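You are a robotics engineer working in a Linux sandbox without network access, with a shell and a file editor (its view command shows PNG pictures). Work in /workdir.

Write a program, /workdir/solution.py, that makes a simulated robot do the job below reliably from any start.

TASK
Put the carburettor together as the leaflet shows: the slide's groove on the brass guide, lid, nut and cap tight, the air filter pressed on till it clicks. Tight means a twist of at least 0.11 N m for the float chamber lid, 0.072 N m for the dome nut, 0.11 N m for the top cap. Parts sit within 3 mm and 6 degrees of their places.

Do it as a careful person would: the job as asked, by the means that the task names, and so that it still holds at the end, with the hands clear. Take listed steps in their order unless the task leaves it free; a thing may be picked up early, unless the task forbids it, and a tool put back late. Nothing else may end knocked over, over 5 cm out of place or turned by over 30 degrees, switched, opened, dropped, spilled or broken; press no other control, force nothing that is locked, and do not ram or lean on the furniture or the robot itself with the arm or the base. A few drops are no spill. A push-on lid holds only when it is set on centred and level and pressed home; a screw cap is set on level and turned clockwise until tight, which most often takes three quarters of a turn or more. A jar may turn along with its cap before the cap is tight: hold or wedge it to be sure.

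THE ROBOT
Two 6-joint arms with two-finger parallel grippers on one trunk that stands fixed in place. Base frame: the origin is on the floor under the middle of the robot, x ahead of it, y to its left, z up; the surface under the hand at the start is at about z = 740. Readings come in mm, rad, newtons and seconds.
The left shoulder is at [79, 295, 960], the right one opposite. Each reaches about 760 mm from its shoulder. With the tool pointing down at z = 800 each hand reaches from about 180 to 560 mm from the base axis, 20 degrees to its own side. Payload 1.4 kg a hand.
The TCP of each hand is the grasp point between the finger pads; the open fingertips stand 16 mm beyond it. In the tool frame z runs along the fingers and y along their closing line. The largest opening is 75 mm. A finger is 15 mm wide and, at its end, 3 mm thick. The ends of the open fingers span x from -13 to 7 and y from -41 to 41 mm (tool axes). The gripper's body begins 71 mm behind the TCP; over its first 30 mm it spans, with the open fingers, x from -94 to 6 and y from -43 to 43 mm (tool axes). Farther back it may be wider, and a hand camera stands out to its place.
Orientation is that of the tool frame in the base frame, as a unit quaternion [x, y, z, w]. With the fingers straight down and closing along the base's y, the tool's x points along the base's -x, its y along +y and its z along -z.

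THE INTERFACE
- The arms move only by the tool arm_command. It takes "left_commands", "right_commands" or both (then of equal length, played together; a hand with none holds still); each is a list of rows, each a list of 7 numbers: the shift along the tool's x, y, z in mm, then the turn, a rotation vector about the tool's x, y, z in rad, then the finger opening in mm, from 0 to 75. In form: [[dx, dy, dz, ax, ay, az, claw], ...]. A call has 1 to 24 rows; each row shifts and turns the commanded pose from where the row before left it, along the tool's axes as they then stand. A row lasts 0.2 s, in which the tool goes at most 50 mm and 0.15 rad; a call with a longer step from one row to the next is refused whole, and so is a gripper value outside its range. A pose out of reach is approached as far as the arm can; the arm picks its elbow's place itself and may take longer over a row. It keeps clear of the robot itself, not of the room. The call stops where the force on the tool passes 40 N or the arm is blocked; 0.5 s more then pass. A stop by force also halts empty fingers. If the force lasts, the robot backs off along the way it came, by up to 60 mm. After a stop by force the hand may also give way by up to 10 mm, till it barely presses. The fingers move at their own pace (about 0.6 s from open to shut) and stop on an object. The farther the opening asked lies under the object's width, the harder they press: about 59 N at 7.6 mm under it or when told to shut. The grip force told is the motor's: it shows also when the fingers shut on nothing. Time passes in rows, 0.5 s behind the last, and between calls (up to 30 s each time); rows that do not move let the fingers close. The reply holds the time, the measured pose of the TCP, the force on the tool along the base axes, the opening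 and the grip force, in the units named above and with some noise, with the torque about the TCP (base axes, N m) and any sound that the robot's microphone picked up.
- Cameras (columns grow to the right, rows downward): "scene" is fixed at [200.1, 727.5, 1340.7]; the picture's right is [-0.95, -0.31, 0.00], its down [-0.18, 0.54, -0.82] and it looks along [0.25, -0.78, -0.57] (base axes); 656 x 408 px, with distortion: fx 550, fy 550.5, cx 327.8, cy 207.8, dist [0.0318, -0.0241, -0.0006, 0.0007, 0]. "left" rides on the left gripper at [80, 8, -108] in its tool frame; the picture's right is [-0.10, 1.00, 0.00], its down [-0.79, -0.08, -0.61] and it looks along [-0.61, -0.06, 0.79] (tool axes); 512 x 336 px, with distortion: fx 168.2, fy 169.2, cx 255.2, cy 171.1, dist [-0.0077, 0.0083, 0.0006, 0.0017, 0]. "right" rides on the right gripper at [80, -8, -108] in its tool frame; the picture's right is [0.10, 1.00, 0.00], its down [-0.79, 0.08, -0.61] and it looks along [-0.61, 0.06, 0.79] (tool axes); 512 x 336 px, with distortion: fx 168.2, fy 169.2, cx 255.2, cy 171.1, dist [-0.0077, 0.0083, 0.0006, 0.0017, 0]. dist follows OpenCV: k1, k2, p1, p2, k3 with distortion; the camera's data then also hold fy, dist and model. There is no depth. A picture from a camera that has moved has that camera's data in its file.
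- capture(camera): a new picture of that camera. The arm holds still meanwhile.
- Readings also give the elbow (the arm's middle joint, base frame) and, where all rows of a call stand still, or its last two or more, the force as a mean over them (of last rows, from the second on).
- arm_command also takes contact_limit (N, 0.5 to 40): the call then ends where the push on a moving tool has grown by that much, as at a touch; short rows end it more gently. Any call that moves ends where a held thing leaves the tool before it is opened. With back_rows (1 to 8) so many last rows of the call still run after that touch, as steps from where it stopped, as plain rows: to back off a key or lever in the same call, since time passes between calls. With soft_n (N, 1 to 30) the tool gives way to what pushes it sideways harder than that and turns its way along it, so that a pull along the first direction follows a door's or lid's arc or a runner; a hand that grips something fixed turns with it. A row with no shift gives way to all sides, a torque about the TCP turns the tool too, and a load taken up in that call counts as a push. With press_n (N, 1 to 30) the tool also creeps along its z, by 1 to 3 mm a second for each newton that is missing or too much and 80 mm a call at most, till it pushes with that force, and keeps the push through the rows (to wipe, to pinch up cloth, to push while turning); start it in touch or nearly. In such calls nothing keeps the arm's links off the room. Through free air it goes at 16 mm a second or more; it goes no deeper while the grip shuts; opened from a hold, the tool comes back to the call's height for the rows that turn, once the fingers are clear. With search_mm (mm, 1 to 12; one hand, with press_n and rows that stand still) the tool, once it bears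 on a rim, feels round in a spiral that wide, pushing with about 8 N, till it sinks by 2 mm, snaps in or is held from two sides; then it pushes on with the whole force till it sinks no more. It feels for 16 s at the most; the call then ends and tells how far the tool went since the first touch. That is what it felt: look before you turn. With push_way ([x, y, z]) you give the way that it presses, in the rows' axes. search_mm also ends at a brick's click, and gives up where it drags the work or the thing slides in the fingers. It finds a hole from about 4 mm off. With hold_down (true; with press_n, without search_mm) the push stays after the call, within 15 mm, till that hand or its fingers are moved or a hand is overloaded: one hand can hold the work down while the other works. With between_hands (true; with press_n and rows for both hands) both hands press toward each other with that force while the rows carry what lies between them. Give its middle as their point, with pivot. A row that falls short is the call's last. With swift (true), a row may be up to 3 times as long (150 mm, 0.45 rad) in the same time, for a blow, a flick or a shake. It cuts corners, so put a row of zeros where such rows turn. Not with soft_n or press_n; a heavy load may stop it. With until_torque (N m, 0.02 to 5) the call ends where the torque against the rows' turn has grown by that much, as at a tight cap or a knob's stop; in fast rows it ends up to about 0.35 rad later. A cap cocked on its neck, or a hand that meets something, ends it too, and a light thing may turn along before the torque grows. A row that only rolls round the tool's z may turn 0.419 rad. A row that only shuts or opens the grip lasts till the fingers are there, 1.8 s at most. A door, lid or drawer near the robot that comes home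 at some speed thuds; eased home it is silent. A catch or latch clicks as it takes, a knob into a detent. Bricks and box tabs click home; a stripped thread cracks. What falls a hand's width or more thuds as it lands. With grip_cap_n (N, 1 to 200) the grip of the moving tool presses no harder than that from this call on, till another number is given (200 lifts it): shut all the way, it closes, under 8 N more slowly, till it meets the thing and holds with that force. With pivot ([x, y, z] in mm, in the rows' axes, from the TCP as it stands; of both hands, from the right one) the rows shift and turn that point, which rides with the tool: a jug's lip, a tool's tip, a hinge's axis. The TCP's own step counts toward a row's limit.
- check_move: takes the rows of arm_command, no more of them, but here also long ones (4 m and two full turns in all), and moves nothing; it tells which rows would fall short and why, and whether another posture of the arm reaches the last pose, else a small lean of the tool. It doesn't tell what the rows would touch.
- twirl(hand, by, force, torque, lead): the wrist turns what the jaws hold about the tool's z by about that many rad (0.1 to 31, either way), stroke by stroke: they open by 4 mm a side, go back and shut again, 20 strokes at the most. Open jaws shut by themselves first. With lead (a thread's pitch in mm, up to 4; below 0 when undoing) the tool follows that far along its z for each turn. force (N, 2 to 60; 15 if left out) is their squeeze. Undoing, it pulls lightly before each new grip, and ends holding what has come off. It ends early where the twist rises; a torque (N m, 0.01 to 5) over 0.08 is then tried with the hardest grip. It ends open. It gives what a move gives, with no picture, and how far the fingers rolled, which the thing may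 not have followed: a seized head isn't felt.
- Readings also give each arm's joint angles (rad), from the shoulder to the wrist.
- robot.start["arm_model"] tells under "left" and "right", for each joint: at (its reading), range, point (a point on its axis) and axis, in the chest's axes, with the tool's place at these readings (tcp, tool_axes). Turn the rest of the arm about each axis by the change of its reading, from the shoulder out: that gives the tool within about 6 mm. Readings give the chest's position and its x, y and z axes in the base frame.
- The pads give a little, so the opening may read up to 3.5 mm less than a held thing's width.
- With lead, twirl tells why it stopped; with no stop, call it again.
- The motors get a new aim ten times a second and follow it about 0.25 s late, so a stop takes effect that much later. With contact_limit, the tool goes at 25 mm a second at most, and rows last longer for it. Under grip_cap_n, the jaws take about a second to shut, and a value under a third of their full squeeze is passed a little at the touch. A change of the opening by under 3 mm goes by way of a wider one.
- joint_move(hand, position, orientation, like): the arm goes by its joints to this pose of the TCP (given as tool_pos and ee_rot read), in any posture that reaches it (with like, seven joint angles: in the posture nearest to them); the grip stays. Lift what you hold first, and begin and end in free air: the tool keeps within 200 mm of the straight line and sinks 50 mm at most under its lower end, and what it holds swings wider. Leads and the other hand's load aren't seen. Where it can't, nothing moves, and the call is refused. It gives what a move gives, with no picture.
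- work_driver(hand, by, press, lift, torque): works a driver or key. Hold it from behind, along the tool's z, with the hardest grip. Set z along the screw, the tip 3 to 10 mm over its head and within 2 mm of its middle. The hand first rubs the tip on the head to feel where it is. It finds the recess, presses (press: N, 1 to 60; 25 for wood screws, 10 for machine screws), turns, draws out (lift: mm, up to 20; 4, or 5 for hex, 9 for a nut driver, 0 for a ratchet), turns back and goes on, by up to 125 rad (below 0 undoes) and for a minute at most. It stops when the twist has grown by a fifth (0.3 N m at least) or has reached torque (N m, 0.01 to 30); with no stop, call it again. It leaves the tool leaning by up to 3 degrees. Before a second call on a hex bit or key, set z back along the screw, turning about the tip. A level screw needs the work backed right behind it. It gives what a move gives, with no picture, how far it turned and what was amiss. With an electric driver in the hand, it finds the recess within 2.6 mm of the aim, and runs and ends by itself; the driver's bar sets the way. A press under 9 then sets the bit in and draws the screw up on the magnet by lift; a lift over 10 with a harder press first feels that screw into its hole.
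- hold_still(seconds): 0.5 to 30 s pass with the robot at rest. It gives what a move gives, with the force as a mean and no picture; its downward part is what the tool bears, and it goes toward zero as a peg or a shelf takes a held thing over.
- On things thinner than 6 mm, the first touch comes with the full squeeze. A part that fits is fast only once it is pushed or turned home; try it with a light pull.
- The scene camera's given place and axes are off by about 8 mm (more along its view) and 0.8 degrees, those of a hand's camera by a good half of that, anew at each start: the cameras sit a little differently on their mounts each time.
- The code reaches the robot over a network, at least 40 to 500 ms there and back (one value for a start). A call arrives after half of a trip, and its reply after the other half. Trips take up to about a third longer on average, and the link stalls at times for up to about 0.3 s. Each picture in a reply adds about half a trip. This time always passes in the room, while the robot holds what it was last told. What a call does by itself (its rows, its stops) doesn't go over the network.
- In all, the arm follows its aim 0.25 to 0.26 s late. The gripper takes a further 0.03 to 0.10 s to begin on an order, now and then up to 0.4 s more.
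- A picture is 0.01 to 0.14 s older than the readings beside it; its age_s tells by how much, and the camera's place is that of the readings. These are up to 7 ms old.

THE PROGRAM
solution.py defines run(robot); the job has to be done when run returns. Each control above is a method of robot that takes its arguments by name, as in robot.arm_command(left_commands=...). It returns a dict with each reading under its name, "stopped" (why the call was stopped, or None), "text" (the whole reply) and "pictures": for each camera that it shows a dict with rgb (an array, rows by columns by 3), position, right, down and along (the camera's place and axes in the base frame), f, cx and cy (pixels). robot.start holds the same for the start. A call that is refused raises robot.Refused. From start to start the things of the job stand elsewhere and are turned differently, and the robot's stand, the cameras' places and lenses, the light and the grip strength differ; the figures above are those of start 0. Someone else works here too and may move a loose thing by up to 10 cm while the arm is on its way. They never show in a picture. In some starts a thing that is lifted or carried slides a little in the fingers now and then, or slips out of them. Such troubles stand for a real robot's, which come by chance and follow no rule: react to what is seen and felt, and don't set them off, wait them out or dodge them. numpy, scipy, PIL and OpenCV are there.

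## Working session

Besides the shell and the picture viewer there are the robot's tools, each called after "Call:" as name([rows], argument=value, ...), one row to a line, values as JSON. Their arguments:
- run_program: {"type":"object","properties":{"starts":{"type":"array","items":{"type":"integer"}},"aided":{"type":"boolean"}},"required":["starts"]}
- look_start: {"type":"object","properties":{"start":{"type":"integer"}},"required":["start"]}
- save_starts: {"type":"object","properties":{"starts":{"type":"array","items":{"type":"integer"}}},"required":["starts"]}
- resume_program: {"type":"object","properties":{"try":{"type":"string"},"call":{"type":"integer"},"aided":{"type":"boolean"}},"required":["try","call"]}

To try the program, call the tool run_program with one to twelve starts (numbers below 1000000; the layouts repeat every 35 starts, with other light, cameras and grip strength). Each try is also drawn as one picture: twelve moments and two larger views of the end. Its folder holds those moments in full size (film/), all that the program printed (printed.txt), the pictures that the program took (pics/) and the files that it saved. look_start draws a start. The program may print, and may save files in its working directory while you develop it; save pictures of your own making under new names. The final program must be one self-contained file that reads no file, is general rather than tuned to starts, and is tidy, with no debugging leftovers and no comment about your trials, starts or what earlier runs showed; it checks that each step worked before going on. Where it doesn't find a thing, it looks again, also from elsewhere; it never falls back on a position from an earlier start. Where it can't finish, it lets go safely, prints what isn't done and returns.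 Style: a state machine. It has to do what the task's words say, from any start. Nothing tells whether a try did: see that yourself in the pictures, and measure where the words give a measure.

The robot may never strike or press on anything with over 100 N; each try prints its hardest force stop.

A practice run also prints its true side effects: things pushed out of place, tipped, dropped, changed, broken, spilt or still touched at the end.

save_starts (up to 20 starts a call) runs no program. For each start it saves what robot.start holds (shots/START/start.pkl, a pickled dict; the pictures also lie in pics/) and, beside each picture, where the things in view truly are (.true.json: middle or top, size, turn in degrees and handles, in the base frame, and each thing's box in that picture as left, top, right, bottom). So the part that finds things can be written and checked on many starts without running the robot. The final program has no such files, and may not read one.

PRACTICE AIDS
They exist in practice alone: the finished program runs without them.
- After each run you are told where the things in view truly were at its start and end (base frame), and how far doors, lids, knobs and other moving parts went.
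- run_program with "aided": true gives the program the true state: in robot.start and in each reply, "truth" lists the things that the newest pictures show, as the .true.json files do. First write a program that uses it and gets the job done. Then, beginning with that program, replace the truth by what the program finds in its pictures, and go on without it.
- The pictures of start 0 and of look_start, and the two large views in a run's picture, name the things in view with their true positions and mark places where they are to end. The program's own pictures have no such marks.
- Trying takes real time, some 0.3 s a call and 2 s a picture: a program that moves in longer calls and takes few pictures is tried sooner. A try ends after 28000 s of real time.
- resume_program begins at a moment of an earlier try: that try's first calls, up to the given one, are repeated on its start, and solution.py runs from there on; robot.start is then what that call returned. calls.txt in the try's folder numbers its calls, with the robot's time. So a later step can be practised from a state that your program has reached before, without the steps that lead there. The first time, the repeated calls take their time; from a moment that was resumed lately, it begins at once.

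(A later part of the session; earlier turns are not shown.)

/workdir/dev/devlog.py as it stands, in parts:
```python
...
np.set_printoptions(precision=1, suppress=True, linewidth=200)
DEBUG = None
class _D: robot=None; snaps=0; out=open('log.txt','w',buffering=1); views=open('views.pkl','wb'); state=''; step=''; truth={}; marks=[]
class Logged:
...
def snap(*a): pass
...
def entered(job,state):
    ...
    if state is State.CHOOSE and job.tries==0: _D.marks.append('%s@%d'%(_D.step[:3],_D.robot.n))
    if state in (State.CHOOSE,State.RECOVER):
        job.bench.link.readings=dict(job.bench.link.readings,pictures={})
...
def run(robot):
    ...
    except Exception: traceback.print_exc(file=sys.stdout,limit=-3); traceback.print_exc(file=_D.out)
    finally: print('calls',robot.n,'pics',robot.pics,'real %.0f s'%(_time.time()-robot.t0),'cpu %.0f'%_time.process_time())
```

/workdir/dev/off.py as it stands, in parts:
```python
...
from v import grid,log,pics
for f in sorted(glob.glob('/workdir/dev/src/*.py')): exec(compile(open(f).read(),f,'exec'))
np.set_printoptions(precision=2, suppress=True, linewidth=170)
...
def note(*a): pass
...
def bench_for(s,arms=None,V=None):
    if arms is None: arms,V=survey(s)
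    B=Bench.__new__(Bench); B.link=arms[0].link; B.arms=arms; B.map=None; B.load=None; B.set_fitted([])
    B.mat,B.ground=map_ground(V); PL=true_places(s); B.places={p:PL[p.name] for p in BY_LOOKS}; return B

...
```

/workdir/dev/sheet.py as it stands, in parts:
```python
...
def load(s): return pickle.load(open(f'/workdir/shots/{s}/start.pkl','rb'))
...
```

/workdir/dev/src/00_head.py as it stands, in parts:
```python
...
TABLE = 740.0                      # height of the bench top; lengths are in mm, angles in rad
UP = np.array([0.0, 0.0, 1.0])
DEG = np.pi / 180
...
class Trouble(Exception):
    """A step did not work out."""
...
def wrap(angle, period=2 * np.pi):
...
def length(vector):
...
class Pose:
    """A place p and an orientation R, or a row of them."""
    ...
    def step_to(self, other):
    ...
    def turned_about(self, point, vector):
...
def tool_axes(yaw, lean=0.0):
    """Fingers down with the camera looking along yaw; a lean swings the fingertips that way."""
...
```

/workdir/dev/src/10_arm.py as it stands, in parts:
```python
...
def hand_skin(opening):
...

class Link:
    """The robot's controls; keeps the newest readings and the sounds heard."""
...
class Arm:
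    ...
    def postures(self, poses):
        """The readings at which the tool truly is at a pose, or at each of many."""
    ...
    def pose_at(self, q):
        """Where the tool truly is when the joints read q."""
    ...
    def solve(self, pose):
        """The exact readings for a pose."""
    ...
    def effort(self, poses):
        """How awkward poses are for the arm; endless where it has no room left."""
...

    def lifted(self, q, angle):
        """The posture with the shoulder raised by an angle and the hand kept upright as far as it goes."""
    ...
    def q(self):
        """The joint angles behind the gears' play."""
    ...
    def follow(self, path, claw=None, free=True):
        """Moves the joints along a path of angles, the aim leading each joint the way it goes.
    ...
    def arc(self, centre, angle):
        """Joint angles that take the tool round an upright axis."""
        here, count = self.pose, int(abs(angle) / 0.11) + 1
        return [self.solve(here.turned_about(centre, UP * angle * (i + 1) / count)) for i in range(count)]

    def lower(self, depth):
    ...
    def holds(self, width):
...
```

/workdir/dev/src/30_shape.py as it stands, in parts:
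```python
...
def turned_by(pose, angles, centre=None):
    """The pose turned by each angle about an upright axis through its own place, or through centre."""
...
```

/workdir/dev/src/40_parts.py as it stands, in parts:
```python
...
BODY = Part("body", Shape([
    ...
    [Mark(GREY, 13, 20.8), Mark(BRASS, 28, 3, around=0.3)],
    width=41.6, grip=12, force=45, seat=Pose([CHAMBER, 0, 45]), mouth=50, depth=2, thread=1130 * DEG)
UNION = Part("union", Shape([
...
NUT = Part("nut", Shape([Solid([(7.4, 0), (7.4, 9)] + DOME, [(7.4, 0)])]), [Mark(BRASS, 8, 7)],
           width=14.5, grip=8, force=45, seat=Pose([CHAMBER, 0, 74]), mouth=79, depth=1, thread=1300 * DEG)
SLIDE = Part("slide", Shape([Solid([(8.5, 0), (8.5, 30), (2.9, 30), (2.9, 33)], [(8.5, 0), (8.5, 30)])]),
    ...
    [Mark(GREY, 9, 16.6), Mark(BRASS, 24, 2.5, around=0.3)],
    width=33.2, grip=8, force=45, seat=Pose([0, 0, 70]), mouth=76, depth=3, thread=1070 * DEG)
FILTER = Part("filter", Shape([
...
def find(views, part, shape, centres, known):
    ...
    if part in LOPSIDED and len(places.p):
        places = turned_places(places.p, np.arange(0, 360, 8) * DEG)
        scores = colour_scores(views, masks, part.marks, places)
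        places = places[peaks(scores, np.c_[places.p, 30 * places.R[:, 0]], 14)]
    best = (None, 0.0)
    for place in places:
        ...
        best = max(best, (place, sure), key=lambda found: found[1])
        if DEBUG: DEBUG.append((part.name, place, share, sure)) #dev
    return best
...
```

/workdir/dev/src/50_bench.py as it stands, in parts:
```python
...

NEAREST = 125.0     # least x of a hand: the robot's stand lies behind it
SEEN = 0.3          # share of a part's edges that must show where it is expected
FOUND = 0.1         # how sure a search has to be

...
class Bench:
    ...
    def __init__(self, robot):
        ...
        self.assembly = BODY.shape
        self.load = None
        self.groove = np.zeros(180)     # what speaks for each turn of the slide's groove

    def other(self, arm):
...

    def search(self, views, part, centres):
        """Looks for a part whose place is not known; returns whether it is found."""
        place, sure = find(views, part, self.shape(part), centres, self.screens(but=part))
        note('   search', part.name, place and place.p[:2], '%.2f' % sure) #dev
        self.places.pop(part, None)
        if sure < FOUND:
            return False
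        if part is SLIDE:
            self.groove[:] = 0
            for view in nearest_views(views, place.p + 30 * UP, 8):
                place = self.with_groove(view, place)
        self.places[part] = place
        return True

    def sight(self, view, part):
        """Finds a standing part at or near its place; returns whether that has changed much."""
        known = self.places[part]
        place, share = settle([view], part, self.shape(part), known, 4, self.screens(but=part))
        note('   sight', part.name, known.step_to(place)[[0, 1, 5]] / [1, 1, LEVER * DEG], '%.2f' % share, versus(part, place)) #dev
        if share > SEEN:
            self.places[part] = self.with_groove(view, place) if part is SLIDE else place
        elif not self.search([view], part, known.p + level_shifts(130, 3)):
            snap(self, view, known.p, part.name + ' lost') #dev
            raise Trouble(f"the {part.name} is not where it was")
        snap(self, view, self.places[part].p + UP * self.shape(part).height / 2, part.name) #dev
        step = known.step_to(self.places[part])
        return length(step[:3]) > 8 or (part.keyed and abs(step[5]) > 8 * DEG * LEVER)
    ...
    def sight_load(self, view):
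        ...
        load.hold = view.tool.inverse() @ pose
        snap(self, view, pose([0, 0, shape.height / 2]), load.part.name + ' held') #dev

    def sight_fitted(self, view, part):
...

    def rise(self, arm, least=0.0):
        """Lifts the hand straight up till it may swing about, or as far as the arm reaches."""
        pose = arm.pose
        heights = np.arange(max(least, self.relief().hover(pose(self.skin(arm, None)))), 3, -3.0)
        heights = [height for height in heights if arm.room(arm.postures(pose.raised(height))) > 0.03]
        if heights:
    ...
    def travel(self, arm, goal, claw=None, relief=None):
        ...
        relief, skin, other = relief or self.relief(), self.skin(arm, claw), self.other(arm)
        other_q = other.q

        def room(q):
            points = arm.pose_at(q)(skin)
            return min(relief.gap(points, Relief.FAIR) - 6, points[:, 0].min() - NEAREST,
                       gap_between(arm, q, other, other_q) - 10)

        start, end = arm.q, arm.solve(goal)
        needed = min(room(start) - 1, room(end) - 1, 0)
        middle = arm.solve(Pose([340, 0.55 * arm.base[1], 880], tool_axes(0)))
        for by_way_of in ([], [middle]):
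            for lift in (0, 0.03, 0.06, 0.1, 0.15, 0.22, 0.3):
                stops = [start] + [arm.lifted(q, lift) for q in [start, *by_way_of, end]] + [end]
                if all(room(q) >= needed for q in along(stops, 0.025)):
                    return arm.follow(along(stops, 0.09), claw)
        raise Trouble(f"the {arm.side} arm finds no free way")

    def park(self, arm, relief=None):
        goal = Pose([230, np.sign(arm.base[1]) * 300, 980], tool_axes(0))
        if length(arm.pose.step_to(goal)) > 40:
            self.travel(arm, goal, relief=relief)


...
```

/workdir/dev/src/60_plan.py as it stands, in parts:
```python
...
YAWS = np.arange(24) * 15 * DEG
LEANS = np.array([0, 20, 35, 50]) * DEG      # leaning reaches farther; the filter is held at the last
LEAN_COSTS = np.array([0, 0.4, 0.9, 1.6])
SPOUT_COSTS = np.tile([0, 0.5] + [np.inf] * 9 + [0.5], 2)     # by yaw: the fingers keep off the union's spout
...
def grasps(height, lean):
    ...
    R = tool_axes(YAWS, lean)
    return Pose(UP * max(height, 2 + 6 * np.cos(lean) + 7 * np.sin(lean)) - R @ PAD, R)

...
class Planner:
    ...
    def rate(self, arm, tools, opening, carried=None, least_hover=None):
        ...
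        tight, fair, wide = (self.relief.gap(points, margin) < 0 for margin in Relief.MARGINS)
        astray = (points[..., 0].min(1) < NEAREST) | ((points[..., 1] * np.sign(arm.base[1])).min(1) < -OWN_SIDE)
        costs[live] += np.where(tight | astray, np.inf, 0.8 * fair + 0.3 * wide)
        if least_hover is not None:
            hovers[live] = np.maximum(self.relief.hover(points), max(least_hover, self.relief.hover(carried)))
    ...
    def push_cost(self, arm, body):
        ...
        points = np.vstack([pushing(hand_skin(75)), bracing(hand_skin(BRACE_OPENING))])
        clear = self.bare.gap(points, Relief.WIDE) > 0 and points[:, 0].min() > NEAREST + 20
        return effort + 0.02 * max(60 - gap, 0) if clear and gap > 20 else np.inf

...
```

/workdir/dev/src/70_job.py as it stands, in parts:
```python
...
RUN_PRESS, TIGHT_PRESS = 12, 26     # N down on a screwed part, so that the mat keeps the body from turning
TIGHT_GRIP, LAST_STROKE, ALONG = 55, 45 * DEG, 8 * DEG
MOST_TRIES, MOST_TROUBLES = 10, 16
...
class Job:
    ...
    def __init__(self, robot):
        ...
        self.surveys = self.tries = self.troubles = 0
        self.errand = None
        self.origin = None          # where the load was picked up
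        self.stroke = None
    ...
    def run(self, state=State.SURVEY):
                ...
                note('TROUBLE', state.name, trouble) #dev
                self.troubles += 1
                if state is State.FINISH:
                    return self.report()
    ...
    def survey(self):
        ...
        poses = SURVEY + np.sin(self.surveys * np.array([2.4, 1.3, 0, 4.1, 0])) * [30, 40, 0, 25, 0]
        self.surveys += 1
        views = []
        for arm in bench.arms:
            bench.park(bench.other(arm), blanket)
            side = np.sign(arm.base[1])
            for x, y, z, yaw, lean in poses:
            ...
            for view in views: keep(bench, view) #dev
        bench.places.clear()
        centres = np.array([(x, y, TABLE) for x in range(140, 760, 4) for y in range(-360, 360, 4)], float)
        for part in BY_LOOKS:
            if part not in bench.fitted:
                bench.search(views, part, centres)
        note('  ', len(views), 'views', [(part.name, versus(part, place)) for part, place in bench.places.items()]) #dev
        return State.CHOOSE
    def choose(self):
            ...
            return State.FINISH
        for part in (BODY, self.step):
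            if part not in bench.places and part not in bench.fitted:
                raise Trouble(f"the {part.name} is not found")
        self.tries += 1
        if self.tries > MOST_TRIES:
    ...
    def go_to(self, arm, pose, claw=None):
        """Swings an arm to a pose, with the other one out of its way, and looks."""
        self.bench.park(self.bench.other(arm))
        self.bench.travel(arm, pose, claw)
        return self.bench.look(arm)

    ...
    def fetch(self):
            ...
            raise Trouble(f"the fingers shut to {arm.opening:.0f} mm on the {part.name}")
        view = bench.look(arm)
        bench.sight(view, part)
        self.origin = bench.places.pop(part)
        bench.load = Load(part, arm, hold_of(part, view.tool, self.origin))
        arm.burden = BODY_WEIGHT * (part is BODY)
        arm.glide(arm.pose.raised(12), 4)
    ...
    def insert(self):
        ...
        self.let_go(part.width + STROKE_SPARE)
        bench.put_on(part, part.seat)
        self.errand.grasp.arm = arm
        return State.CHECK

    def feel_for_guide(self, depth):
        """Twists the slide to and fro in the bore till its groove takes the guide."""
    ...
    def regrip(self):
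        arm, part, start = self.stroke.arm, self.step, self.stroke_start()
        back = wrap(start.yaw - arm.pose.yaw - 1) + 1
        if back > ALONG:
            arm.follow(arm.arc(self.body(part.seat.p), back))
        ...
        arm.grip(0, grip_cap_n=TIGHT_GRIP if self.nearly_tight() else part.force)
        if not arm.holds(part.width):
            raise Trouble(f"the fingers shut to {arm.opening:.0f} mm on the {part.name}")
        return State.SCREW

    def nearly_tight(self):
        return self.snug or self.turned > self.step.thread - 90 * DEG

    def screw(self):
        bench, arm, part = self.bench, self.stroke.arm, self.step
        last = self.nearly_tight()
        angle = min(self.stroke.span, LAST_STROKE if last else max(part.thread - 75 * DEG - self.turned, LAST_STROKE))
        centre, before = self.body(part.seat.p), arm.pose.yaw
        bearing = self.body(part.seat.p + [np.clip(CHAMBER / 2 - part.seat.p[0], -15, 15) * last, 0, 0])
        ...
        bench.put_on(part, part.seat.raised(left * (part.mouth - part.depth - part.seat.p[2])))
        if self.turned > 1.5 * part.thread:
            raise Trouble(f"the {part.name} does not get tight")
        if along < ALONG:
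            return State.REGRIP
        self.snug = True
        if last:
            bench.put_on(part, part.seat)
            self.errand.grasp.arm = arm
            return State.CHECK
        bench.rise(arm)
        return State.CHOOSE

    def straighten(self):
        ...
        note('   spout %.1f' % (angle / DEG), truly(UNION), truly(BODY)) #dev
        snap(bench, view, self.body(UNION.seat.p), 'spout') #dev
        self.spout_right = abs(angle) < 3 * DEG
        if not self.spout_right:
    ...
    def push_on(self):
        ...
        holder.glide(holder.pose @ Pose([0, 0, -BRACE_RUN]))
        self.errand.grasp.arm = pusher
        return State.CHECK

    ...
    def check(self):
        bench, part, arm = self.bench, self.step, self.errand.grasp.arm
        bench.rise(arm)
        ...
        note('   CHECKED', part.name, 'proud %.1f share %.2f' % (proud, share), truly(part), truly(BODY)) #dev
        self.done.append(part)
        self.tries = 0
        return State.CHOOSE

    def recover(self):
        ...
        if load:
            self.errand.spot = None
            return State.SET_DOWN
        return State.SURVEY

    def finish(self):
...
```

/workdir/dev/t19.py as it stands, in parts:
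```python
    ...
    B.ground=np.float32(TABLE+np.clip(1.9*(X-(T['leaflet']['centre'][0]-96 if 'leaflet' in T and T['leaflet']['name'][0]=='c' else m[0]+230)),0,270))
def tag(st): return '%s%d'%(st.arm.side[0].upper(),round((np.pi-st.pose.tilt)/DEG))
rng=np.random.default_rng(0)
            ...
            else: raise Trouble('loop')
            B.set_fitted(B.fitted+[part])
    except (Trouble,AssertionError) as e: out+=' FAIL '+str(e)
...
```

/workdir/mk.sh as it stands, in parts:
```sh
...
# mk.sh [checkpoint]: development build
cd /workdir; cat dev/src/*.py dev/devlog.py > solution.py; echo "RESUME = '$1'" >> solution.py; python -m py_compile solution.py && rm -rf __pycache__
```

View /workdir/view/a.png

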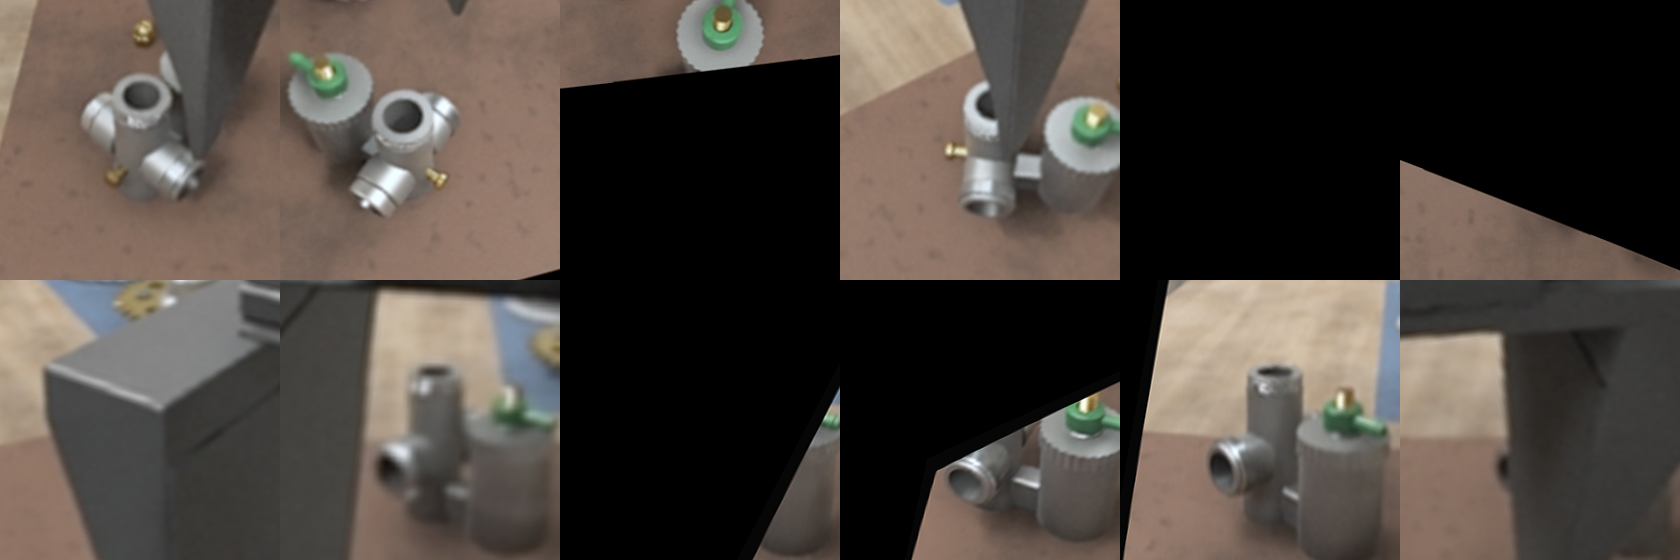

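```bash
cd /workdir/dev; sed -i 's/if DEBUG: DEBUG.append/if DEBUG is not None: DEBUG.append/' src/40_parts.py; cat >> t23.py <<'E'
P0=P; nv=nearest_views(V,P.p+UP*40); print([v.n for v in nv]); Q,sh=settle(nv,BODY,B.assembly,P,8,[]); print(Q.p,Q.yaw/DEG,sh,colour_scores(V,masks,BODY.marks,Q[None]),[colour_scores(V,masks,[m],Q[None]) for m in BODY.marks])
E
python t23.py 032_start0 295 324 | tail -4
```

```text
0.048442200365552524
[(array([ 735., -124.]), 1, 0.08, np.float64(0.05)), (array([ 726., -126.]), -171, 0.07, np.float64(0.04)), (array([ 730., -137.]), -30, 0.07, np.float64(0.04)), (array([ 735., -128.]), -130, 0.08, np.float64(0.05)), (array([201.,  22.]), 48, 0.06, np.float64(0.03)), (array([202.,  13.]), -78, 0.06, np.float64(0.04)), (array([ 735., -128.]), -96, 0.08, np.float64(0.05)), (array([201.,  12.]), 80, 0.07, np.float64(0.04)), (array([198.,  44.]), 82, 0.06, np.float64(0.04)), (array([215.,  11.]), -38, 0.04, np.float64(0.02))]
[297, 301, 295, 321]
[404.65 172.18 740.  ] 140.88103218919113 0.5027595682874213 [0.56] [array([0.65]), array([0.29]), array([0.75])]
```

```bash
cd /workdir/dev; grep -h "heard" ../runs/032_start*/log.txt | cut -c1-120 | sort | awk '{$1="";$2=""; print}' | sort | uniq -c | head; rm -f ../runs/0[0-3]*/ck*.pkl; cat > ed.py <<'E'
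import sys
def sub(f,*pairs):
    p='/workdir/dev/src/'+f+'.py' if f[0].isdigit() else '/workdir/dev/'+f; s=open(p).read()
    for a,b in zip(pairs[::2],pairs[1::2]):
        if s.count(a)!=1: print('MISMATCH',s.count(a),f,repr(a[:70])); continue
        s=s.replace(a,b)
    open(p,'w').write(s)
E
python - <<'E'
from ed import sub
sub('10_arm',
'''class Link:''','''STAND_FRONT, STAND_TOP, COLUMN = 150.0, 848.0, 45.0     # the robot's own stand, and the radius of an arm's foot


class Link:''',
'''    def lifted(self, q, angle):''','''    def stand_gap(self, q, opening):
        """How far the hand stays from the robot's stand as the robot itself reckons it, for rows of readings."""
        tools = self.tool_at_zero
        for j in reversed(range(6)):
            R = Rotation.from_rotvec(np.outer(q[:, j] - self.zero[j], self.axes[j])).as_matrix()
            tools = Pose(self.points[j] - R @ self.points[j], R) @ tools
        points = tools(hand_skin(opening))
        ahead, above = points[..., 0] - STAND_FRONT, points[..., 2] - STAND_TOP
        gaps = np.where((ahead > 0) & (above > 0), np.hypot(ahead, above), np.maximum(ahead, above))
        return np.minimum(gaps, np.linalg.norm((points - self.base)[..., :2], axis=-1) - COLUMN).min(-1)

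    def lifted(self, q, angle):''',
'''        """Joint angles that take the tool round an upright axis."""
        here, count = self.pose, int(abs(angle) / 0.11) + 1
        return [self.solve(here.turned_about(centre, UP * angle * (i + 1) / count)) for i in range(count)]
''','''        """Joint angles that take the tool round an upright axis, as far as the arm reaches."""
        poses = turned_by(self.pose, np.linspace(0, angle, int(abs(angle) / 0.11) + 2)[1:], centre)
        reachable = np.cumprod(self.room(self.postures(poses)) > 0.01).sum()
        return [self.solve(pose) for pose in poses[:max(reachable, 1)]]
''')
sub('40_parts',
"thread=1130 * DEG","thread=1080 * DEG",
"width=14.5, grip=8, force=45, seat=Pose([CHAMBER, 0, 74]), mouth=79, depth=1, thread=1300 * DEG","width=14.5, grip=9, force=45, seat=Pose([CHAMBER, 0, 71.8]), mouth=79, depth=1, thread=2180 * DEG",
"thread=1070 * DEG","thread=1080 * DEG",
'''        places = turned_places(places.p, np.arange(0, 360, 8) * DEG)
        scores = colour_scores(views, masks, part.marks, places)
        places = places[peaks(scores, np.c_[places.p, 30 * places.R[:, 0]], 14)]
''','''        places = turned_places(places.p, np.arange(0, 360, 8) * DEG)
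        scores = colour_scores(views, masks, part.marks, places)
        places = places[peaks(scores, np.c_[places.p, 30 * places.R[:, 0]], 14, 16)]
''')
sub('50_bench',
'''NEAREST = 125.0     # least x of a hand: the robot's stand lies behind it
''','',
'''        self.load = None
        self.groove''','''        self.load = None
        self.stand_margin = 20.0        # the least gap between a hand and the robot's stand
        self.groove''',
'''        """Looks for a part whose place is not known; returns whether it is found."""
        place, sure = find(views, part, self.shape(part), centres, self.screens(but=part))
        note('   search', part.name, place and place.p[:2], '%.2f' % sure) #dev
        self.places.pop(part, None)
        if sure < FOUND:
            return False
''','''        """Looks for a part among the centres, first on the mat; returns whether it is found."""
        self.places.pop(part, None)
        cells = Plan.cells(centres)
        on_mat = Plan.inside(~self.mat)[cells] < 10
        for among in (on_mat, ~on_mat & (self.ground[cells] < TABLE + 5) & (centres[:, 0] > STAND_FRONT + 20)):
            place, sure = find(views, part, self.shape(part), centres[among], self.screens())
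            note('   search', part.name, place and place.p[:2], '%.2f' % sure) #dev
            if sure > FOUND:
                break
        else:
            return False
''',
'''    def rise(self, arm, least=0.0):
        """Lifts the hand straight up till it may swing about, or as far as the arm reaches."""
        pose = arm.pose
        heights = np.arange(max(least, self.relief().hover(pose(self.skin(arm, None)))), 3, -3.0)
''','''    def rise(self, arm, least=0.0, relief=None):
        """Lifts the hand straight up till it may swing about, or as far as the arm reaches."""
        pose = arm.pose
        heights = np.arange(max(least, (relief or self.relief()).hover(pose(self.skin(arm, None)))), 3, -3.0)
''',
'''        other_q = other.q

        def room(q):
            points = arm.pose_at(q)(skin)
            return min(relief.gap(points, Relief.FAIR) - 6, points[:, 0].min() - NEAREST,
                       gap_between(arm, q, other, other_q) - 10)

        start, end = arm.q, arm.solve(goal)
        needed = min(room(start) - 1, room(end) - 1, 0)
        middle = arm.solve(Pose([340, 0.55 * arm.base[1], 880], tool_axes(0)))
        for by_way_of in ([], [middle]):
            for lift in (0, 0.03, 0.06, 0.1, 0.15, 0.22, 0.3):
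                stops = [start] + [arm.lifted(q, lift) for q in [start, *by_way_of, end]] + [end]
                if all(room(q) >= needed for q in along(stops, 0.025)):
                    return arm.follow(along(stops, 0.09), claw)
        raise Trouble(f"the {arm.side} arm finds no free way")

    def park(self, arm, relief=None):
        goal = Pose([230, np.sign(arm.base[1]) * 300, 980], tool_axes(0))
        if length(arm.pose.step_to(goal)) > 40:
            self.travel(arm, goal, relief=relief)
''','''        other_q, start, end = other.q, arm.q, arm.solve(goal)

        def free(path):
            """Whether the path keeps its distances; where an end is nearer than that, it gets no nearer."""
            poses = [arm.pose_at(q) for q in path]
            over = np.array([relief.gap(pose(skin), Relief.FAIR) for pose in poses])
            away = [np.array([length((pose.p - poses[i].p)[:2]) for pose in poses]) for i in (0, -1)]
            least = np.minimum(*[over[i] - 1 + np.maximum(away[i] - 15, 0) for i in (0, -1)])
            others = [(arm.stand_gap(np.array(path), 75), self.stand_margin + 12),
                      (np.array([gap_between(arm, q, other, other_q) for q in path]), 10)]
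            return (over >= np.minimum(least, 6)).all() and all(
                gaps.min() >= min(gaps[0] - 2, gaps[-1] - 2, wanted) for gaps, wanted in others)

        middle = arm.solve(Pose([360, 0.55 * arm.base[1], 880], tool_axes(0)))
        for by_way_of in ([], [middle], [np.r_[middle[:5], start[5]], np.r_[middle[:5], end[5]]]):
            for lift in (0, 0.03, 0.06, 0.1, 0.15, 0.22, 0.3):
                stops = [start] + [arm.lifted(q, lift) for q in [start, *by_way_of, end]] + [end]
                if free([start] + along(stops, 0.025)):
                    return arm.follow(along(stops, 0.09), claw)
        raise Trouble(f"the {arm.side} arm finds no free way")

    def park(self, arm, relief=None):
        goal = Pose([230, np.sign(arm.base[1]) * 300, 980], tool_axes(0))
        if length(arm.pose.step_to(goal)) > 40:
            self.rise(arm, relief=relief)
            self.travel(arm, goal, relief=relief)
''')
sub('60_plan',
'''LEANS = np.array([0, 20, 35, 50]) * DEG      # leaning reaches farther; the filter is held at the last
LEAN_COSTS = np.array([0, 0.4, 0.9, 1.6])''','''LEANS = np.array([0, 20, -20, 35, 50]) * DEG     # leaning reaches farther; the filter is held at the last
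LEAN_COSTS = np.array([0, 0.4, 0.7, 0.9, 1.6])''',
"7 * np.sin(lean))","7 * abs(np.sin(lean)))",
'''        astray = (points[..., 0].min(1) < NEAREST) | ((points[..., 1] * np.sign(arm.base[1])).min(1) < -OWN_SIDE)
        costs[live] += np.where(tight | astray, np.inf, 0.8 * fair + 0.3 * wide)
''','''        astray = (points[..., 1] * np.sign(arm.base[1])).min(1) < -OWN_SIDE
        off_stand = arm.stand_gap(arm.postures(tools[live]), opening) - self.bench.stand_margin
        costs[live] += np.where(tight | astray | (off_stand < 0), np.inf,
                                0.8 * fair + 0.3 * wide + 0.1 * np.maximum(20 - off_stand, 0))
''',
'''        clear = self.bare.gap(points, Relief.WIDE) > 0 and points[:, 0].min() > NEAREST + 20
''','''        off_stand = min(hand.stand_gap(hand.postures(pose[None]), 75)[0] for hand, pose in
                        ((arm, pushing @ Pose([0, 0, -50])), (other, bracing @ Pose([0, 0, -BRACE_RUN]))))
        clear = self.bare.gap(points, Relief.WIDE) > 0 and off_stand > self.bench.stand_margin + 10
''')
sub('off.py',"B.load=None; B.set_fitted([])","B.load=None; B.fitted={}; B.assembly=BODY.shape; B.stand_margin=20")
sub('t19.py',"B.set_fitted([])","B.fitted={}; B.assembly=BODY.shape","B.set_fitted(B.fitted+[part])","B.put_on(part,part.seat)",
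"def tag(st): return '%s%d'%(st.arm.side[0].upper(),round((np.pi-st.pose.tilt)/DEG))","def tag(st): return '%s%d'%(st.arm.side[0].upper(),round(np.arcsin(st.pose.R[2,0])/-DEG))")
E
(python t19.py 'range(0,35,2)' > /tmp/a.txt 2>&1 & python t19.py 'range(1,35,2)' > /tmp/b.txt 2>&1; wait); cat /tmp/a.txt /tmp/b.txt | sort -n | awk '{print $1,$2,$NF; if ($0 ~ /FAIL|Error/) print}' | tr '\n' ';'; echo; head -3 /tmp/a.txt
```

```text
0 11 3s;1 11 4s;2 9 2s;3 10 3s;4 10 3s;5 10 3s;6 10 3s;7 11 3s;8 12 3s;9 13 4s;10 10 2s;11 12 5s;12 10 3s;13 9 4s;14 15 5s;15 10 3s;16 15 7s;17 12 4s;18 11 7s;19 11 3s;20 13 5s;21 13 5s;22 11 4s;23 16 5s;24 10 3s;25 12 3s;26 11 3s;27 11 4s;28 12 4s;29 11 3s;30 11 3s;31 13 5s;32 11 3s;33 9 2s;34 10 2s;
0 11  flo:L0 lid:L0/90 uni:L0 nut:L0/120 sli:L0 (spr R0) spr:L0 (cap R20) cap:L0/120 (bod L0 370,120/150) fil:L50 3s
2 9  flo:R20 (lid R0) lid:L0/45 uni:R20 nut:L0/120 sli:L0 spr:L0 cap:L0/120 fil:L50 2s
4 10  flo:L20 (bod R0 290,-30/-165) lid:R0/90 uni:L0 nut:R0/120 sli:L0 spr:L0 cap:R0/120 (bod R0 390,-20/29) fil:R50 3s
```

```bash
cd /workdir/dev; python - <<'E'
from ed import sub
sub('50_bench',
'''SEEN = 0.3          # share of a part's edges that must show where it is expected
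''','''SEEN, CLEAR = 0.25, 0.4     # shares of a part's edges that show: at least, and beyond doubt
''',
'''FOUND = 0.1         # how sure a search has to be''','''FOUND = 0.1                 # how sure a search has to be''',
'''        if share > SEEN:
            self.places[part] = self.with_groove(view, place) if part is SLIDE else place
        elif not self.search([view], part, known.p + level_shifts(130, 3)):
            snap(self, view, known.p, part.name + ' lost') #dev
            raise Trouble(f"the {part.name} is not where it was")
        snap(self, view, self.places[part].p + UP * self.shape(part).height / 2, part.name) #dev
''','''        if share < CLEAR:
            other, sure = self.search([view], part, known.p + level_shifts(130, 3))
            if sure > FOUND and length(known.step_to(other)) > 6:
                place, share = other, CLEAR
                self.groove *= part is not SLIDE
        if share < SEEN:
            del self.places[part]
            raise Trouble(f"the {part.name} is not where it was")
        self.places[part] = self.with_groove(view, place) if part is SLIDE else place
''')
s=open('src/50_bench.py').read()
a=s.index('    def search(self'); b=s.index('    def sight(self')
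s=s[:a]+'''    def search(self, views, part, centres):
        """The likeliest place of a part among the centres, first on the mat, and how sure that is."""
        cells = Plan.cells(centres)
        on_mat = Plan.inside(~self.mat)[cells] < 10
        for among in (on_mat, ~on_mat & (self.ground[cells] < TABLE + 5) & (centres[:, 0] > STAND_FRONT + 20)):
            place, sure = find(views, part, self.shape(part), centres[among], self.screens(but=part))
            note('   search', part.name, place and place.p[:2], '%.2f' % sure) #dev
            if sure > FOUND:
                break
        return place, sure

    def search_all(self, views):
        """Finds the parts that are not on the body."""
        centres = np.array([(x, y, TABLE) for x in range(140, 760, 4) for y in range(-360, 360, 4)], float)
        self.places.clear()
        for part in BY_LOOKS:
            place, sure = (None, 0) if part in self.fitted else self.search(views, part, centres)
            if sure > FOUND and part is SLIDE:
                self.groove[:] = 0
                for view in nearest_views(views, place.p + 30 * UP, 8):
                    place = self.with_groove(view, place)
            if sure > FOUND:
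                self.places[part] = place

'''+s[b:]
open('src/50_bench.py','w').write(s)
sub('50_bench',"if sure > FOUND and length(known.step_to(other)) > 6:\n                place, share = other, CLEAR\n                self.groove *= part is not SLIDE\n",
"""if sure > FOUND and (share < SEEN or length(other.p - place.p) > 2):
                place, share = other, CLEAR
                self.groove *= part is not SLIDE
""")
sub('70_job',
'''        self.errand = None
        self.origin''','''        self.doubts = 0             # troubles since the last look over the bench or the last part
        self.errand = None
        self.arm = None             # the arm at work
        self.origin''',
'''                self.troubles += 1
''','''                self.troubles, self.doubts = self.troubles + 1, self.doubts + 1
''',
'''        self.surveys += 1
        views = []
        for arm in bench.arms:
            bench.park(bench.other(arm), blanket)
''','''        self.surveys, self.doubts = self.surveys + 1, 0
        views = []
        for arm in bench.arms:
            bench.park(bench.other(arm), blanket)
            bench.rise(arm, relief=blanket)
''',
'''        bench.places.clear()
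        centres = np.array([(x, y, TABLE) for x in range(140, 760, 4) for y in range(-360, 360, 4)], float)
        for part in BY_LOOKS:
            if part not in bench.fitted:
                bench.search(views, part, centres)
''','''        bench.search_all(views)
''',
'''        self.bench.park(self.bench.other(arm))
        self.bench.travel(arm, pose, claw)
''','''        self.arm = arm
        self.bench.park(self.bench.other(arm))
        self.bench.travel(arm, pose, claw)
''',
'''        view = bench.look(arm)
        bench.sight(view, part)
        self.origin = bench.places.pop(part)
        bench.load = Load(part, arm, hold_of(part, view.tool, self.origin))
''','''        tool, self.origin = bench.look(arm).tool, bench.places.pop(part)
        bench.load = Load(part, arm, hold_of(part, tool, self.origin))
''',
'''        bench.put_on(part, part.seat)
        self.errand.grasp.arm = arm
        return State.CHECK

    def feel''','''        bench.put_on(part, part.seat)
        return State.CHECK

    def feel''',
'''        back = wrap(start.yaw - arm.pose.yaw - 1) + 1
''','''        if np.isinf(arm.effort(start)):
            self.bench.rise(arm)
            return State.CHOOSE
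        back = wrap(start.yaw - arm.pose.yaw - 1) + 1
''',
'''        if not arm.holds(part.width):
            raise Trouble(f"the fingers shut to {arm.opening:.0f} mm on the {part.name}")
        return State.SCREW
''','''        if arm.opening < part.width - 4.5:
            self.bench.take_off(part)
        if not arm.holds(part.width):
            raise Trouble(f"the fingers shut to {arm.opening:.0f} mm on the {part.name}")
        return State.SCREW
''',
'''        last = self.nearly_tight()
        angle = min(self.stroke.span, LAST_STROKE if last else max(part.thread - 75 * DEG - self.turned, LAST_STROKE))
''','''        last, left = self.nearly_tight(), part.thread - self.turned
        angle = np.clip(left + OVERRUN, OVERRUN, 60 * DEG) if last else max(left - 25 * DEG, OVERRUN)
        angle = min(angle, self.stroke.span)
''',
"self.turned > self.step.thread - 90 * DEG","self.turned > self.step.thread - 45 * DEG",
"TIGHT_GRIP, LAST_STROKE, ALONG = 55, 45 * DEG, 8 * DEG","TIGHT_GRIP = 55                     # N\nOVERRUN, ALONG = 30 * DEG, 8 * DEG  # by which a last stroke goes past the seat, and the body must follow it",
'''        if self.turned > 1.5 * part.thread:
            raise Trouble(f"the {part.name} does not get tight")
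        if along < ALONG:
            return State.REGRIP
        self.snug = True
        if last:
            bench.put_on(part, part.seat)
            self.errand.grasp.arm = arm
            return State.CHECK
        bench.rise(arm)
        return State.CHOOSE
''','''        if along > ALONG and last:
            bench.put_on(part, part.seat)
            return State.CHECK
        if along > ALONG:
            self.snug = True
            bench.rise(arm)
            return State.CHOOSE
        if self.turned > part.thread + 2 * np.pi:
            raise Trouble(f"the {part.name} does not get tight")
        return State.REGRIP
''',
'''        self.errand.grasp.arm = pusher
''','''        self.arm = pusher
''',
"bench, part, arm = self.bench, self.step, self.errand.grasp.arm","bench, part, arm = self.bench, self.step, self.arm",
'''        self.done.append(part)
        self.tries = 0
''','''        self.done.append(part)
        self.tries = self.doubts = 0
''',
'''            self.errand.spot = None
            return State.SET_DOWN
        return State.SURVEY
''','''            self.errand.spot = None
            return State.SET_DOWN
        return State.CHOOSE
''',
'''        for part in (BODY, self.step):
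            if part not in bench.places and part not in bench.fitted:
                raise Trouble(f"the {part.name} is not found")
''','''        missing = [part for part in (BODY, self.step) if part not in bench.places and part not in bench.fitted]
        if self.doubts > (0 if missing else 1):
            return State.SURVEY
        if missing:
            raise Trouble(f"the {missing[0].name} is not found")
''',
"        snap(bench, view, self.body(UNION.seat.p), 'spout') #dev\n","")
sub('50_bench',"        snap(self, view, pose([0, 0, shape.height / 2]), load.part.name + ' held') #dev\n","")
sub('devlog.py',"DEBUG = None\n","DEBUG = None; MOST_TROUBLES = 4\n",
"    if state in (State.CHOOSE,State.RECOVER):","    if state is State.RECOVER or state is State.CHOOSE and (job.tries==0 or job.step is FILTER if job.done!=STEPS else False):",
"finally: print('calls',robot.n,","finally: print(*_D.marks,'calls',robot.n,")
E
/workdir/mk.sh; grep -n "snap(" src/*.py | head
```

```text
(no output)
```

Call:
run_program(starts=[0,5,12,27,2,3], aided=true)

```text
start 0: the program ran to its end; ended at 1602 s after 830 calls; force stops 0; side effects: cb body is still touched; cb filter is still touched; picture: runs/034_start0/film.png
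truly, at the start (base frame, mm): carburettor body middle [416.0, 129.0, 778.0], turned 180.0 degrees; brass float middle [384.0, -61.0, 758.0], turned 13.0 degrees; fuel union middle [295.0, 170.0, 745.0], turned 158.0 degrees; throttle slide middle [287.0, -36.0, 757.0], turned 119.0 degrees; slide spring middle [496.0, -111.0, 755.0], turned -169.0 degrees; float chamber lid middle [266.0, 62.0, 757.0], turned 159.0 degrees; dome nut middle [509.0, 177.0, 748.0], turned 75.0 degrees; top cap middle [523.0, -29.0, 754.0], turned -26.0 degrees; air filter middle [431.0, 10.0, 754.0], turned -180.0 degrees; sprocket middle [525.0, 390.0, 761.0], turned -70.0 degrees; wheel hub middle [525.0, 555.0, 768.0], turned -90.0 degrees
truly, at the end (base frame, mm): carburettor body middle [250.0, -319.0, 965.0], turned 90.0 degrees; fuel union middle [271.0, -352.0, 984.0], turned 89.0 degrees; float chamber lid middle [268.0, -345.0, 980.0], turned 137.0 degrees; top cap middle [282.0, -299.0, 998.0], turned 24.0 degrees; air filter middle [228.0, 306.0, 971.0], turned 160.0 degrees; sprocket middle [525.0, 390.0, 761.0], turned -70.0 degrees; wheel hub middle [525.0, 555.0, 768.0], turned -90.0 degrees
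PUSH_ON: the body is not where it was
RECOVER: a pose is out of reach
RECOVER: a pose is out of reach
RECOVER: a pose is out of reach
Not fitted: filter
flo@35 lid@72 uni@225 nut@274 sli@456 spr@489 cap@554 fil@763 calls 830 pics 165 real 2348 s cpu 116

start 5: the program ran to its end; ended at 1199 s after 599 calls; force stops 0; side effects: cb slide is still touched; picture: runs/034_start5/film.png
truly, at the start (base frame, mm): carburettor body middle [430.0, -66.0, 778.0], turned -79.0 degrees; brass float middle [570.0, -165.0, 758.0], turned 139.0 degrees; fuel union middle [381.0, 95.0, 745.0], turned 123.0 degrees; throttle slide middle [589.0, 4.0, 757.0], turned -14.0 degrees; slide spring middle [503.0, -126.0, 755.0], turned -58.0 degrees; float chamber lid middle [363.0, 32.0, 757.0], turned -16.0 degrees; dome nut middle [454.0, -178.0, 748.0], turned 131.0 degrees; top cap middle [320.0, -160.0, 754.0], turned 44.0 degrees; air filter middle [520.0, -4.0, 754.0], turned 70.0 degrees; sprocket middle [525.0, 240.0, 761.0], turned -70.0 degrees
truly, at the end (base frame, mm): carburettor body middle [412.0, -74.0, 778.0], turned -85.0 degrees; fuel union middle [406.0, -41.0, 807.0], turned -96.0 degrees; throttle slide middle [204.0, 298.0, 964.0], turned 20.0 degrees; slide spring middle [503.0, -126.0, 755.0], turned -58.0 degrees; float chamber lid middle [406.0, -49.0, 802.0], turned -9.0 degrees; dome nut middle [406.0, -49.0, 820.0], turned -138.0 degrees; top cap middle [320.0, -160.0, 754.0], turned 44.0 degrees; air filter middle [520.0, -4.0, 754.0], turned 70.0 degrees; sprocket middle [525.0, 240.0, 761.0], turned -70.0 degrees; wheel hub middle [525.0, 405.0, 768.0], turned -90.0 degrees
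STRAIGHTEN: the right arm stopped: stopped in row 2 (right hand): the held thing left the tool; the commanded pose is now the measured one
SET_DOWN: the left arm stopped: row 3 (row 3: the arm is stretched; short by 11.0 mm and 0.017 rad)
RECOVER: a pose is out of reach
RECOVER: a pose is out of reach
Not fitted: slide, spring, cap, filter
flo@35 lid@92 uni@260 nut@297 sli@502 calls 599 pics 110 real 1469 s cpu 95

start 12: the program ran to its end; ended at 1090 s after 542 calls; force stops 0; side effects: none; picture: runs/034_start12/film.png
truly, at the start (base frame, mm): carburettor body middle [452.0, 124.0, 778.0], turned -78.0 degrees; brass float middle [529.0, 190.0, 758.0], turned 30.0 degrees; fuel union middle [342.0, 256.0, 745.0], turned -174.0 degrees; throttle slide middle [250.0, -60.0, 757.0], turned 37.0 degrees; slide spring middle [276.0, 48.0, 755.0], turned -4.0 degrees; float chamber lid middle [467.0, 24.0, 757.0], turned 148.0 degrees; dome nut middle [264.0, 3.0, 748.0], turned -128.0 degrees; top cap middle [425.0, -61.0, 754.0], turned -3.0 degrees; air filter middle [317.0, 155.0, 754.0], turned -102.0 degrees; sprocket middle [525.0, 390.0, 761.0], turned -70.0 degrees; wheel hub middle [525.0, 555.0, 768.0], turned -90.0 degrees
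truly, at the end (base frame, mm): carburettor body middle [319.0, -10.0, 778.0], turned 45.0 degrees; fuel union middle [298.0, -36.0, 807.0], turned 43.0 degrees; throttle slide middle [250.0, -60.0, 757.0], turned 37.0 degrees; slide spring middle [276.0, 48.0, 755.0], turned -4.0 degrees; float chamber lid middle [304.0, -31.0, 802.0], turned -79.0 degrees; dome nut middle [259.0, 10.0, 748.0], turned -137.0 degrees; top cap middle [425.0, -61.0, 754.0], turned -3.0 degrees; air filter middle [317.0, 155.0, 754.0], turned -102.0 degrees; sprocket middle [525.0, 390.0, 761.0], turned -70.0 degrees
FETCH: the right arm finds no free way
FETCH: the right arm finds no free way
FETCH: the right arm finds no free way
FETCH: the right arm finds no free way
Not fitted: nut, slide, spring, cap, filter
flo@35 lid@66 uni@436 nut@467 calls 542 pics 100 real 1191 s cpu 89

start 27: the program ran to its end; ended at 1297 s after 624 calls; force stops 1, the hardest at 40 N; side effects: none; picture: runs/034_start27/film.png
truly, at the start (base frame, mm): carburettor body middle [345.0, -40.0, 778.0], turned -151.0 degrees; brass float middle [439.0, 78.0, 758.0], turned 49.0 degrees; fuel union middle [236.0, -62.0, 745.0], turned 167.0 degrees; throttle slide middle [334.0, 142.0, 757.0], turned -144.0 degrees; slide spring middle [513.0, -123.0, 755.0], turned -13.0 degrees; float chamber lid middle [247.0, 148.0, 757.0], turned 39.0 degrees; dome nut middle [433.0, -155.0, 748.0], turned -51.0 degrees; top cap middle [451.0, -3.0, 754.0], turned -168.0 degrees; air filter middle [195.0, -120.0, 754.0], turned 3.0 degrees; wheel hub middle [475.0, 455.0, 768.0], turned -90.0 degrees; sprocket middle [475.0, 290.0, 761.0], turned -70.0 degrees
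truly, at the end (base frame, mm): carburettor body middle [338.0, 24.0, 778.0], turned 51.0 degrees; fuel union middle [325.0, -5.0, 807.0], turned 85.0 degrees; throttle slide middle [334.0, 142.0, 757.0], turned -144.0 degrees; slide spring middle [513.0, -123.0, 755.0], turned -13.0 degrees; float chamber lid middle [325.0, 1.0, 802.0], turned 13.0 degrees; dome nut middle [325.0, 1.0, 820.0], turned -110.0 degrees; top cap middle [470.0, -8.0, 754.0], turned -142.0 degrees; air filter middle [195.0, -120.0, 754.0], turned 3.0 degrees; sprocket middle [475.0, 290.0, 761.0], turned -70.0 degrees; wheel hub middle [475.0, 455.0, 768.0], turned -90.0 degrees
FETCH: the left arm finds no free way
REGRIP: the right arm stopped: stopped in row 1 (right hand): the force on the tool passed its limit at 40 N (the readings are from after the stop); the commanded pose is now the measured one
STRAIGHTEN: the left arm stopped: stopped in row 2 (left hand): the held thing left the tool; the commanded pose is now the measured one
CHOOSE: the slide makes no headway
Not fitted: slide, spring, cap, filter
flo@35 lid@67 uni@244 nut@305 sli@509 calls 624 pics 111 real 1662 s cpu 100

start 2: the program ran to its end; ended at 1658 s after 814 calls; force stops 0; side effects: none; picture: runs/034_start2/film.png
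truly, at the start (base frame, mm): carburettor body middle [424.0, 9.0, 778.0], turned -107.0 degrees; brass float middle [524.0, -130.0, 758.0], turned 70.0 degrees; fuel union middle [343.0, -95.0, 745.0], turned -90.0 degrees; throttle slide middle [482.0, 162.0, 757.0], turned -42.0 degrees; slide spring middle [244.0, -70.0, 755.0], turned -62.0 degrees; float chamber lid middle [415.0, -116.0, 757.0], turned -98.0 degrees; dome nut middle [274.0, 7.0, 748.0], turned -75.0 degrees; top cap middle [265.0, 94.0, 754.0], turned 6.0 degrees; air filter middle [329.0, 71.0, 754.0], turned 9.0 degrees; sprocket middle [475.0, 290.0, 761.0], turned -70.0 degrees; wheel hub middle [475.0, 455.0, 768.0], turned -90.0 degrees; carburettor leaflet middle [707.0, -8.0, 873.0], turned -89.0 degrees
truly, at the end (base frame, mm): carburettor body middle [298.0, 23.0, 778.0], turned 95.0 degrees; fuel union middle [306.0, -9.0, 807.0], turned 108.0 degrees; throttle slide middle [482.0, 162.0, 757.0], turned -42.0 degrees; slide spring middle [244.0, -70.0, 755.0], turned -62.0 degrees; float chamber lid middle [304.0, -3.0, 802.0], turned -131.0 degrees; dome nut middle [304.0, -3.0, 820.0], turned -100.0 degrees; top cap middle [265.0, 94.0, 754.0], turned 6.0 degrees; air filter middle [403.0, 105.0, 754.0], turned 91.0 degrees; sprocket middle [475.0, 290.0, 761.0], turned -70.0 degrees; wheel hub middle [475.0, 455.0, 768.0], turned -90.0 degrees
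FETCH: the left arm finds no free way
STRAIGHTEN: the right arm stopped: stopped in row 2 (right hand): the held thing left the tool; the commanded pose is now the measured one
CHOOSE: the slide makes no headway
CHOOSE: the slide makes no headway
Not fitted: slide, spring, cap, filter
flo@35 lid@62 uni@328 nut@368 sli@586 sli@704 sli@737 calls 814 pics 149 real 2083 s cpu 133

start 3: the program ran to its end; ended at 1494 s after 662 calls; force stops 0; side effects: cb top is still touched; picture: runs/034_start3/film.png
truly, at the start (base frame, mm): carburettor body middle [493.0, 2.0, 778.0], turned 76.0 degrees; brass float middle [292.0, 98.0, 758.0], turned 11.0 degrees; fuel union middle [399.0, 26.0, 745.0], turned -101.0 degrees; throttle slide middle [422.0, -158.0, 757.0], turned 167.0 degrees; slide spring middle [461.0, 179.0, 755.0], turned -107.0 degrees; float chamber lid middle [356.0, 157.0, 757.0], turned -24.0 degrees; dome nut middle [455.0, 80.0, 748.0], turned 11.0 degrees; top cap middle [318.0, -13.0, 754.0], turned 79.0 degrees; air filter middle [273.0, -132.0, 754.0], turned 17.0 degrees; sprocket middle [525.0, 340.0, 761.0], turned -70.0 degrees; carburettor leaflet middle [676.0, 26.0, 873.0], turned -83.0 degrees; wheel hub middle [525.0, 505.0, 768.0], turned -90.0 degrees
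truly, at the end (base frame, mm): carburettor body middle [316.0, 51.0, 778.0], turned 113.0 degrees; fuel union middle [332.0, 22.0, 807.0], turned 114.0 degrees; slide spring middle [310.0, 72.0, 809.0], turned -131.0 degrees; float chamber lid middle [329.0, 29.0, 802.0], turned -30.0 degrees; dome nut middle [329.0, 29.0, 820.0], turned 33.0 degrees; top cap middle [230.0, 293.0, 983.0], turned 166.0 degrees; air filter middle [273.0, -132.0, 754.0], turned 17.0 degrees; sprocket middle [525.0, 340.0, 761.0], turned -70.0 degrees; wheel hub middle [525.0, 505.0, 768.0], turned -90.0 degrees
SET_DOWN: there is no spot for the cap
SET_DOWN: there is no spot for the cap
SET_DOWN: there is no spot for the cap
SET_DOWN: there is no spot for the cap
Not fitted: cap, filter
flo@35 lid@100 uni@292 nut@335 sli@533 spr@594 cap@629 calls 662 pics 130 real 1834 s cpu 124
```

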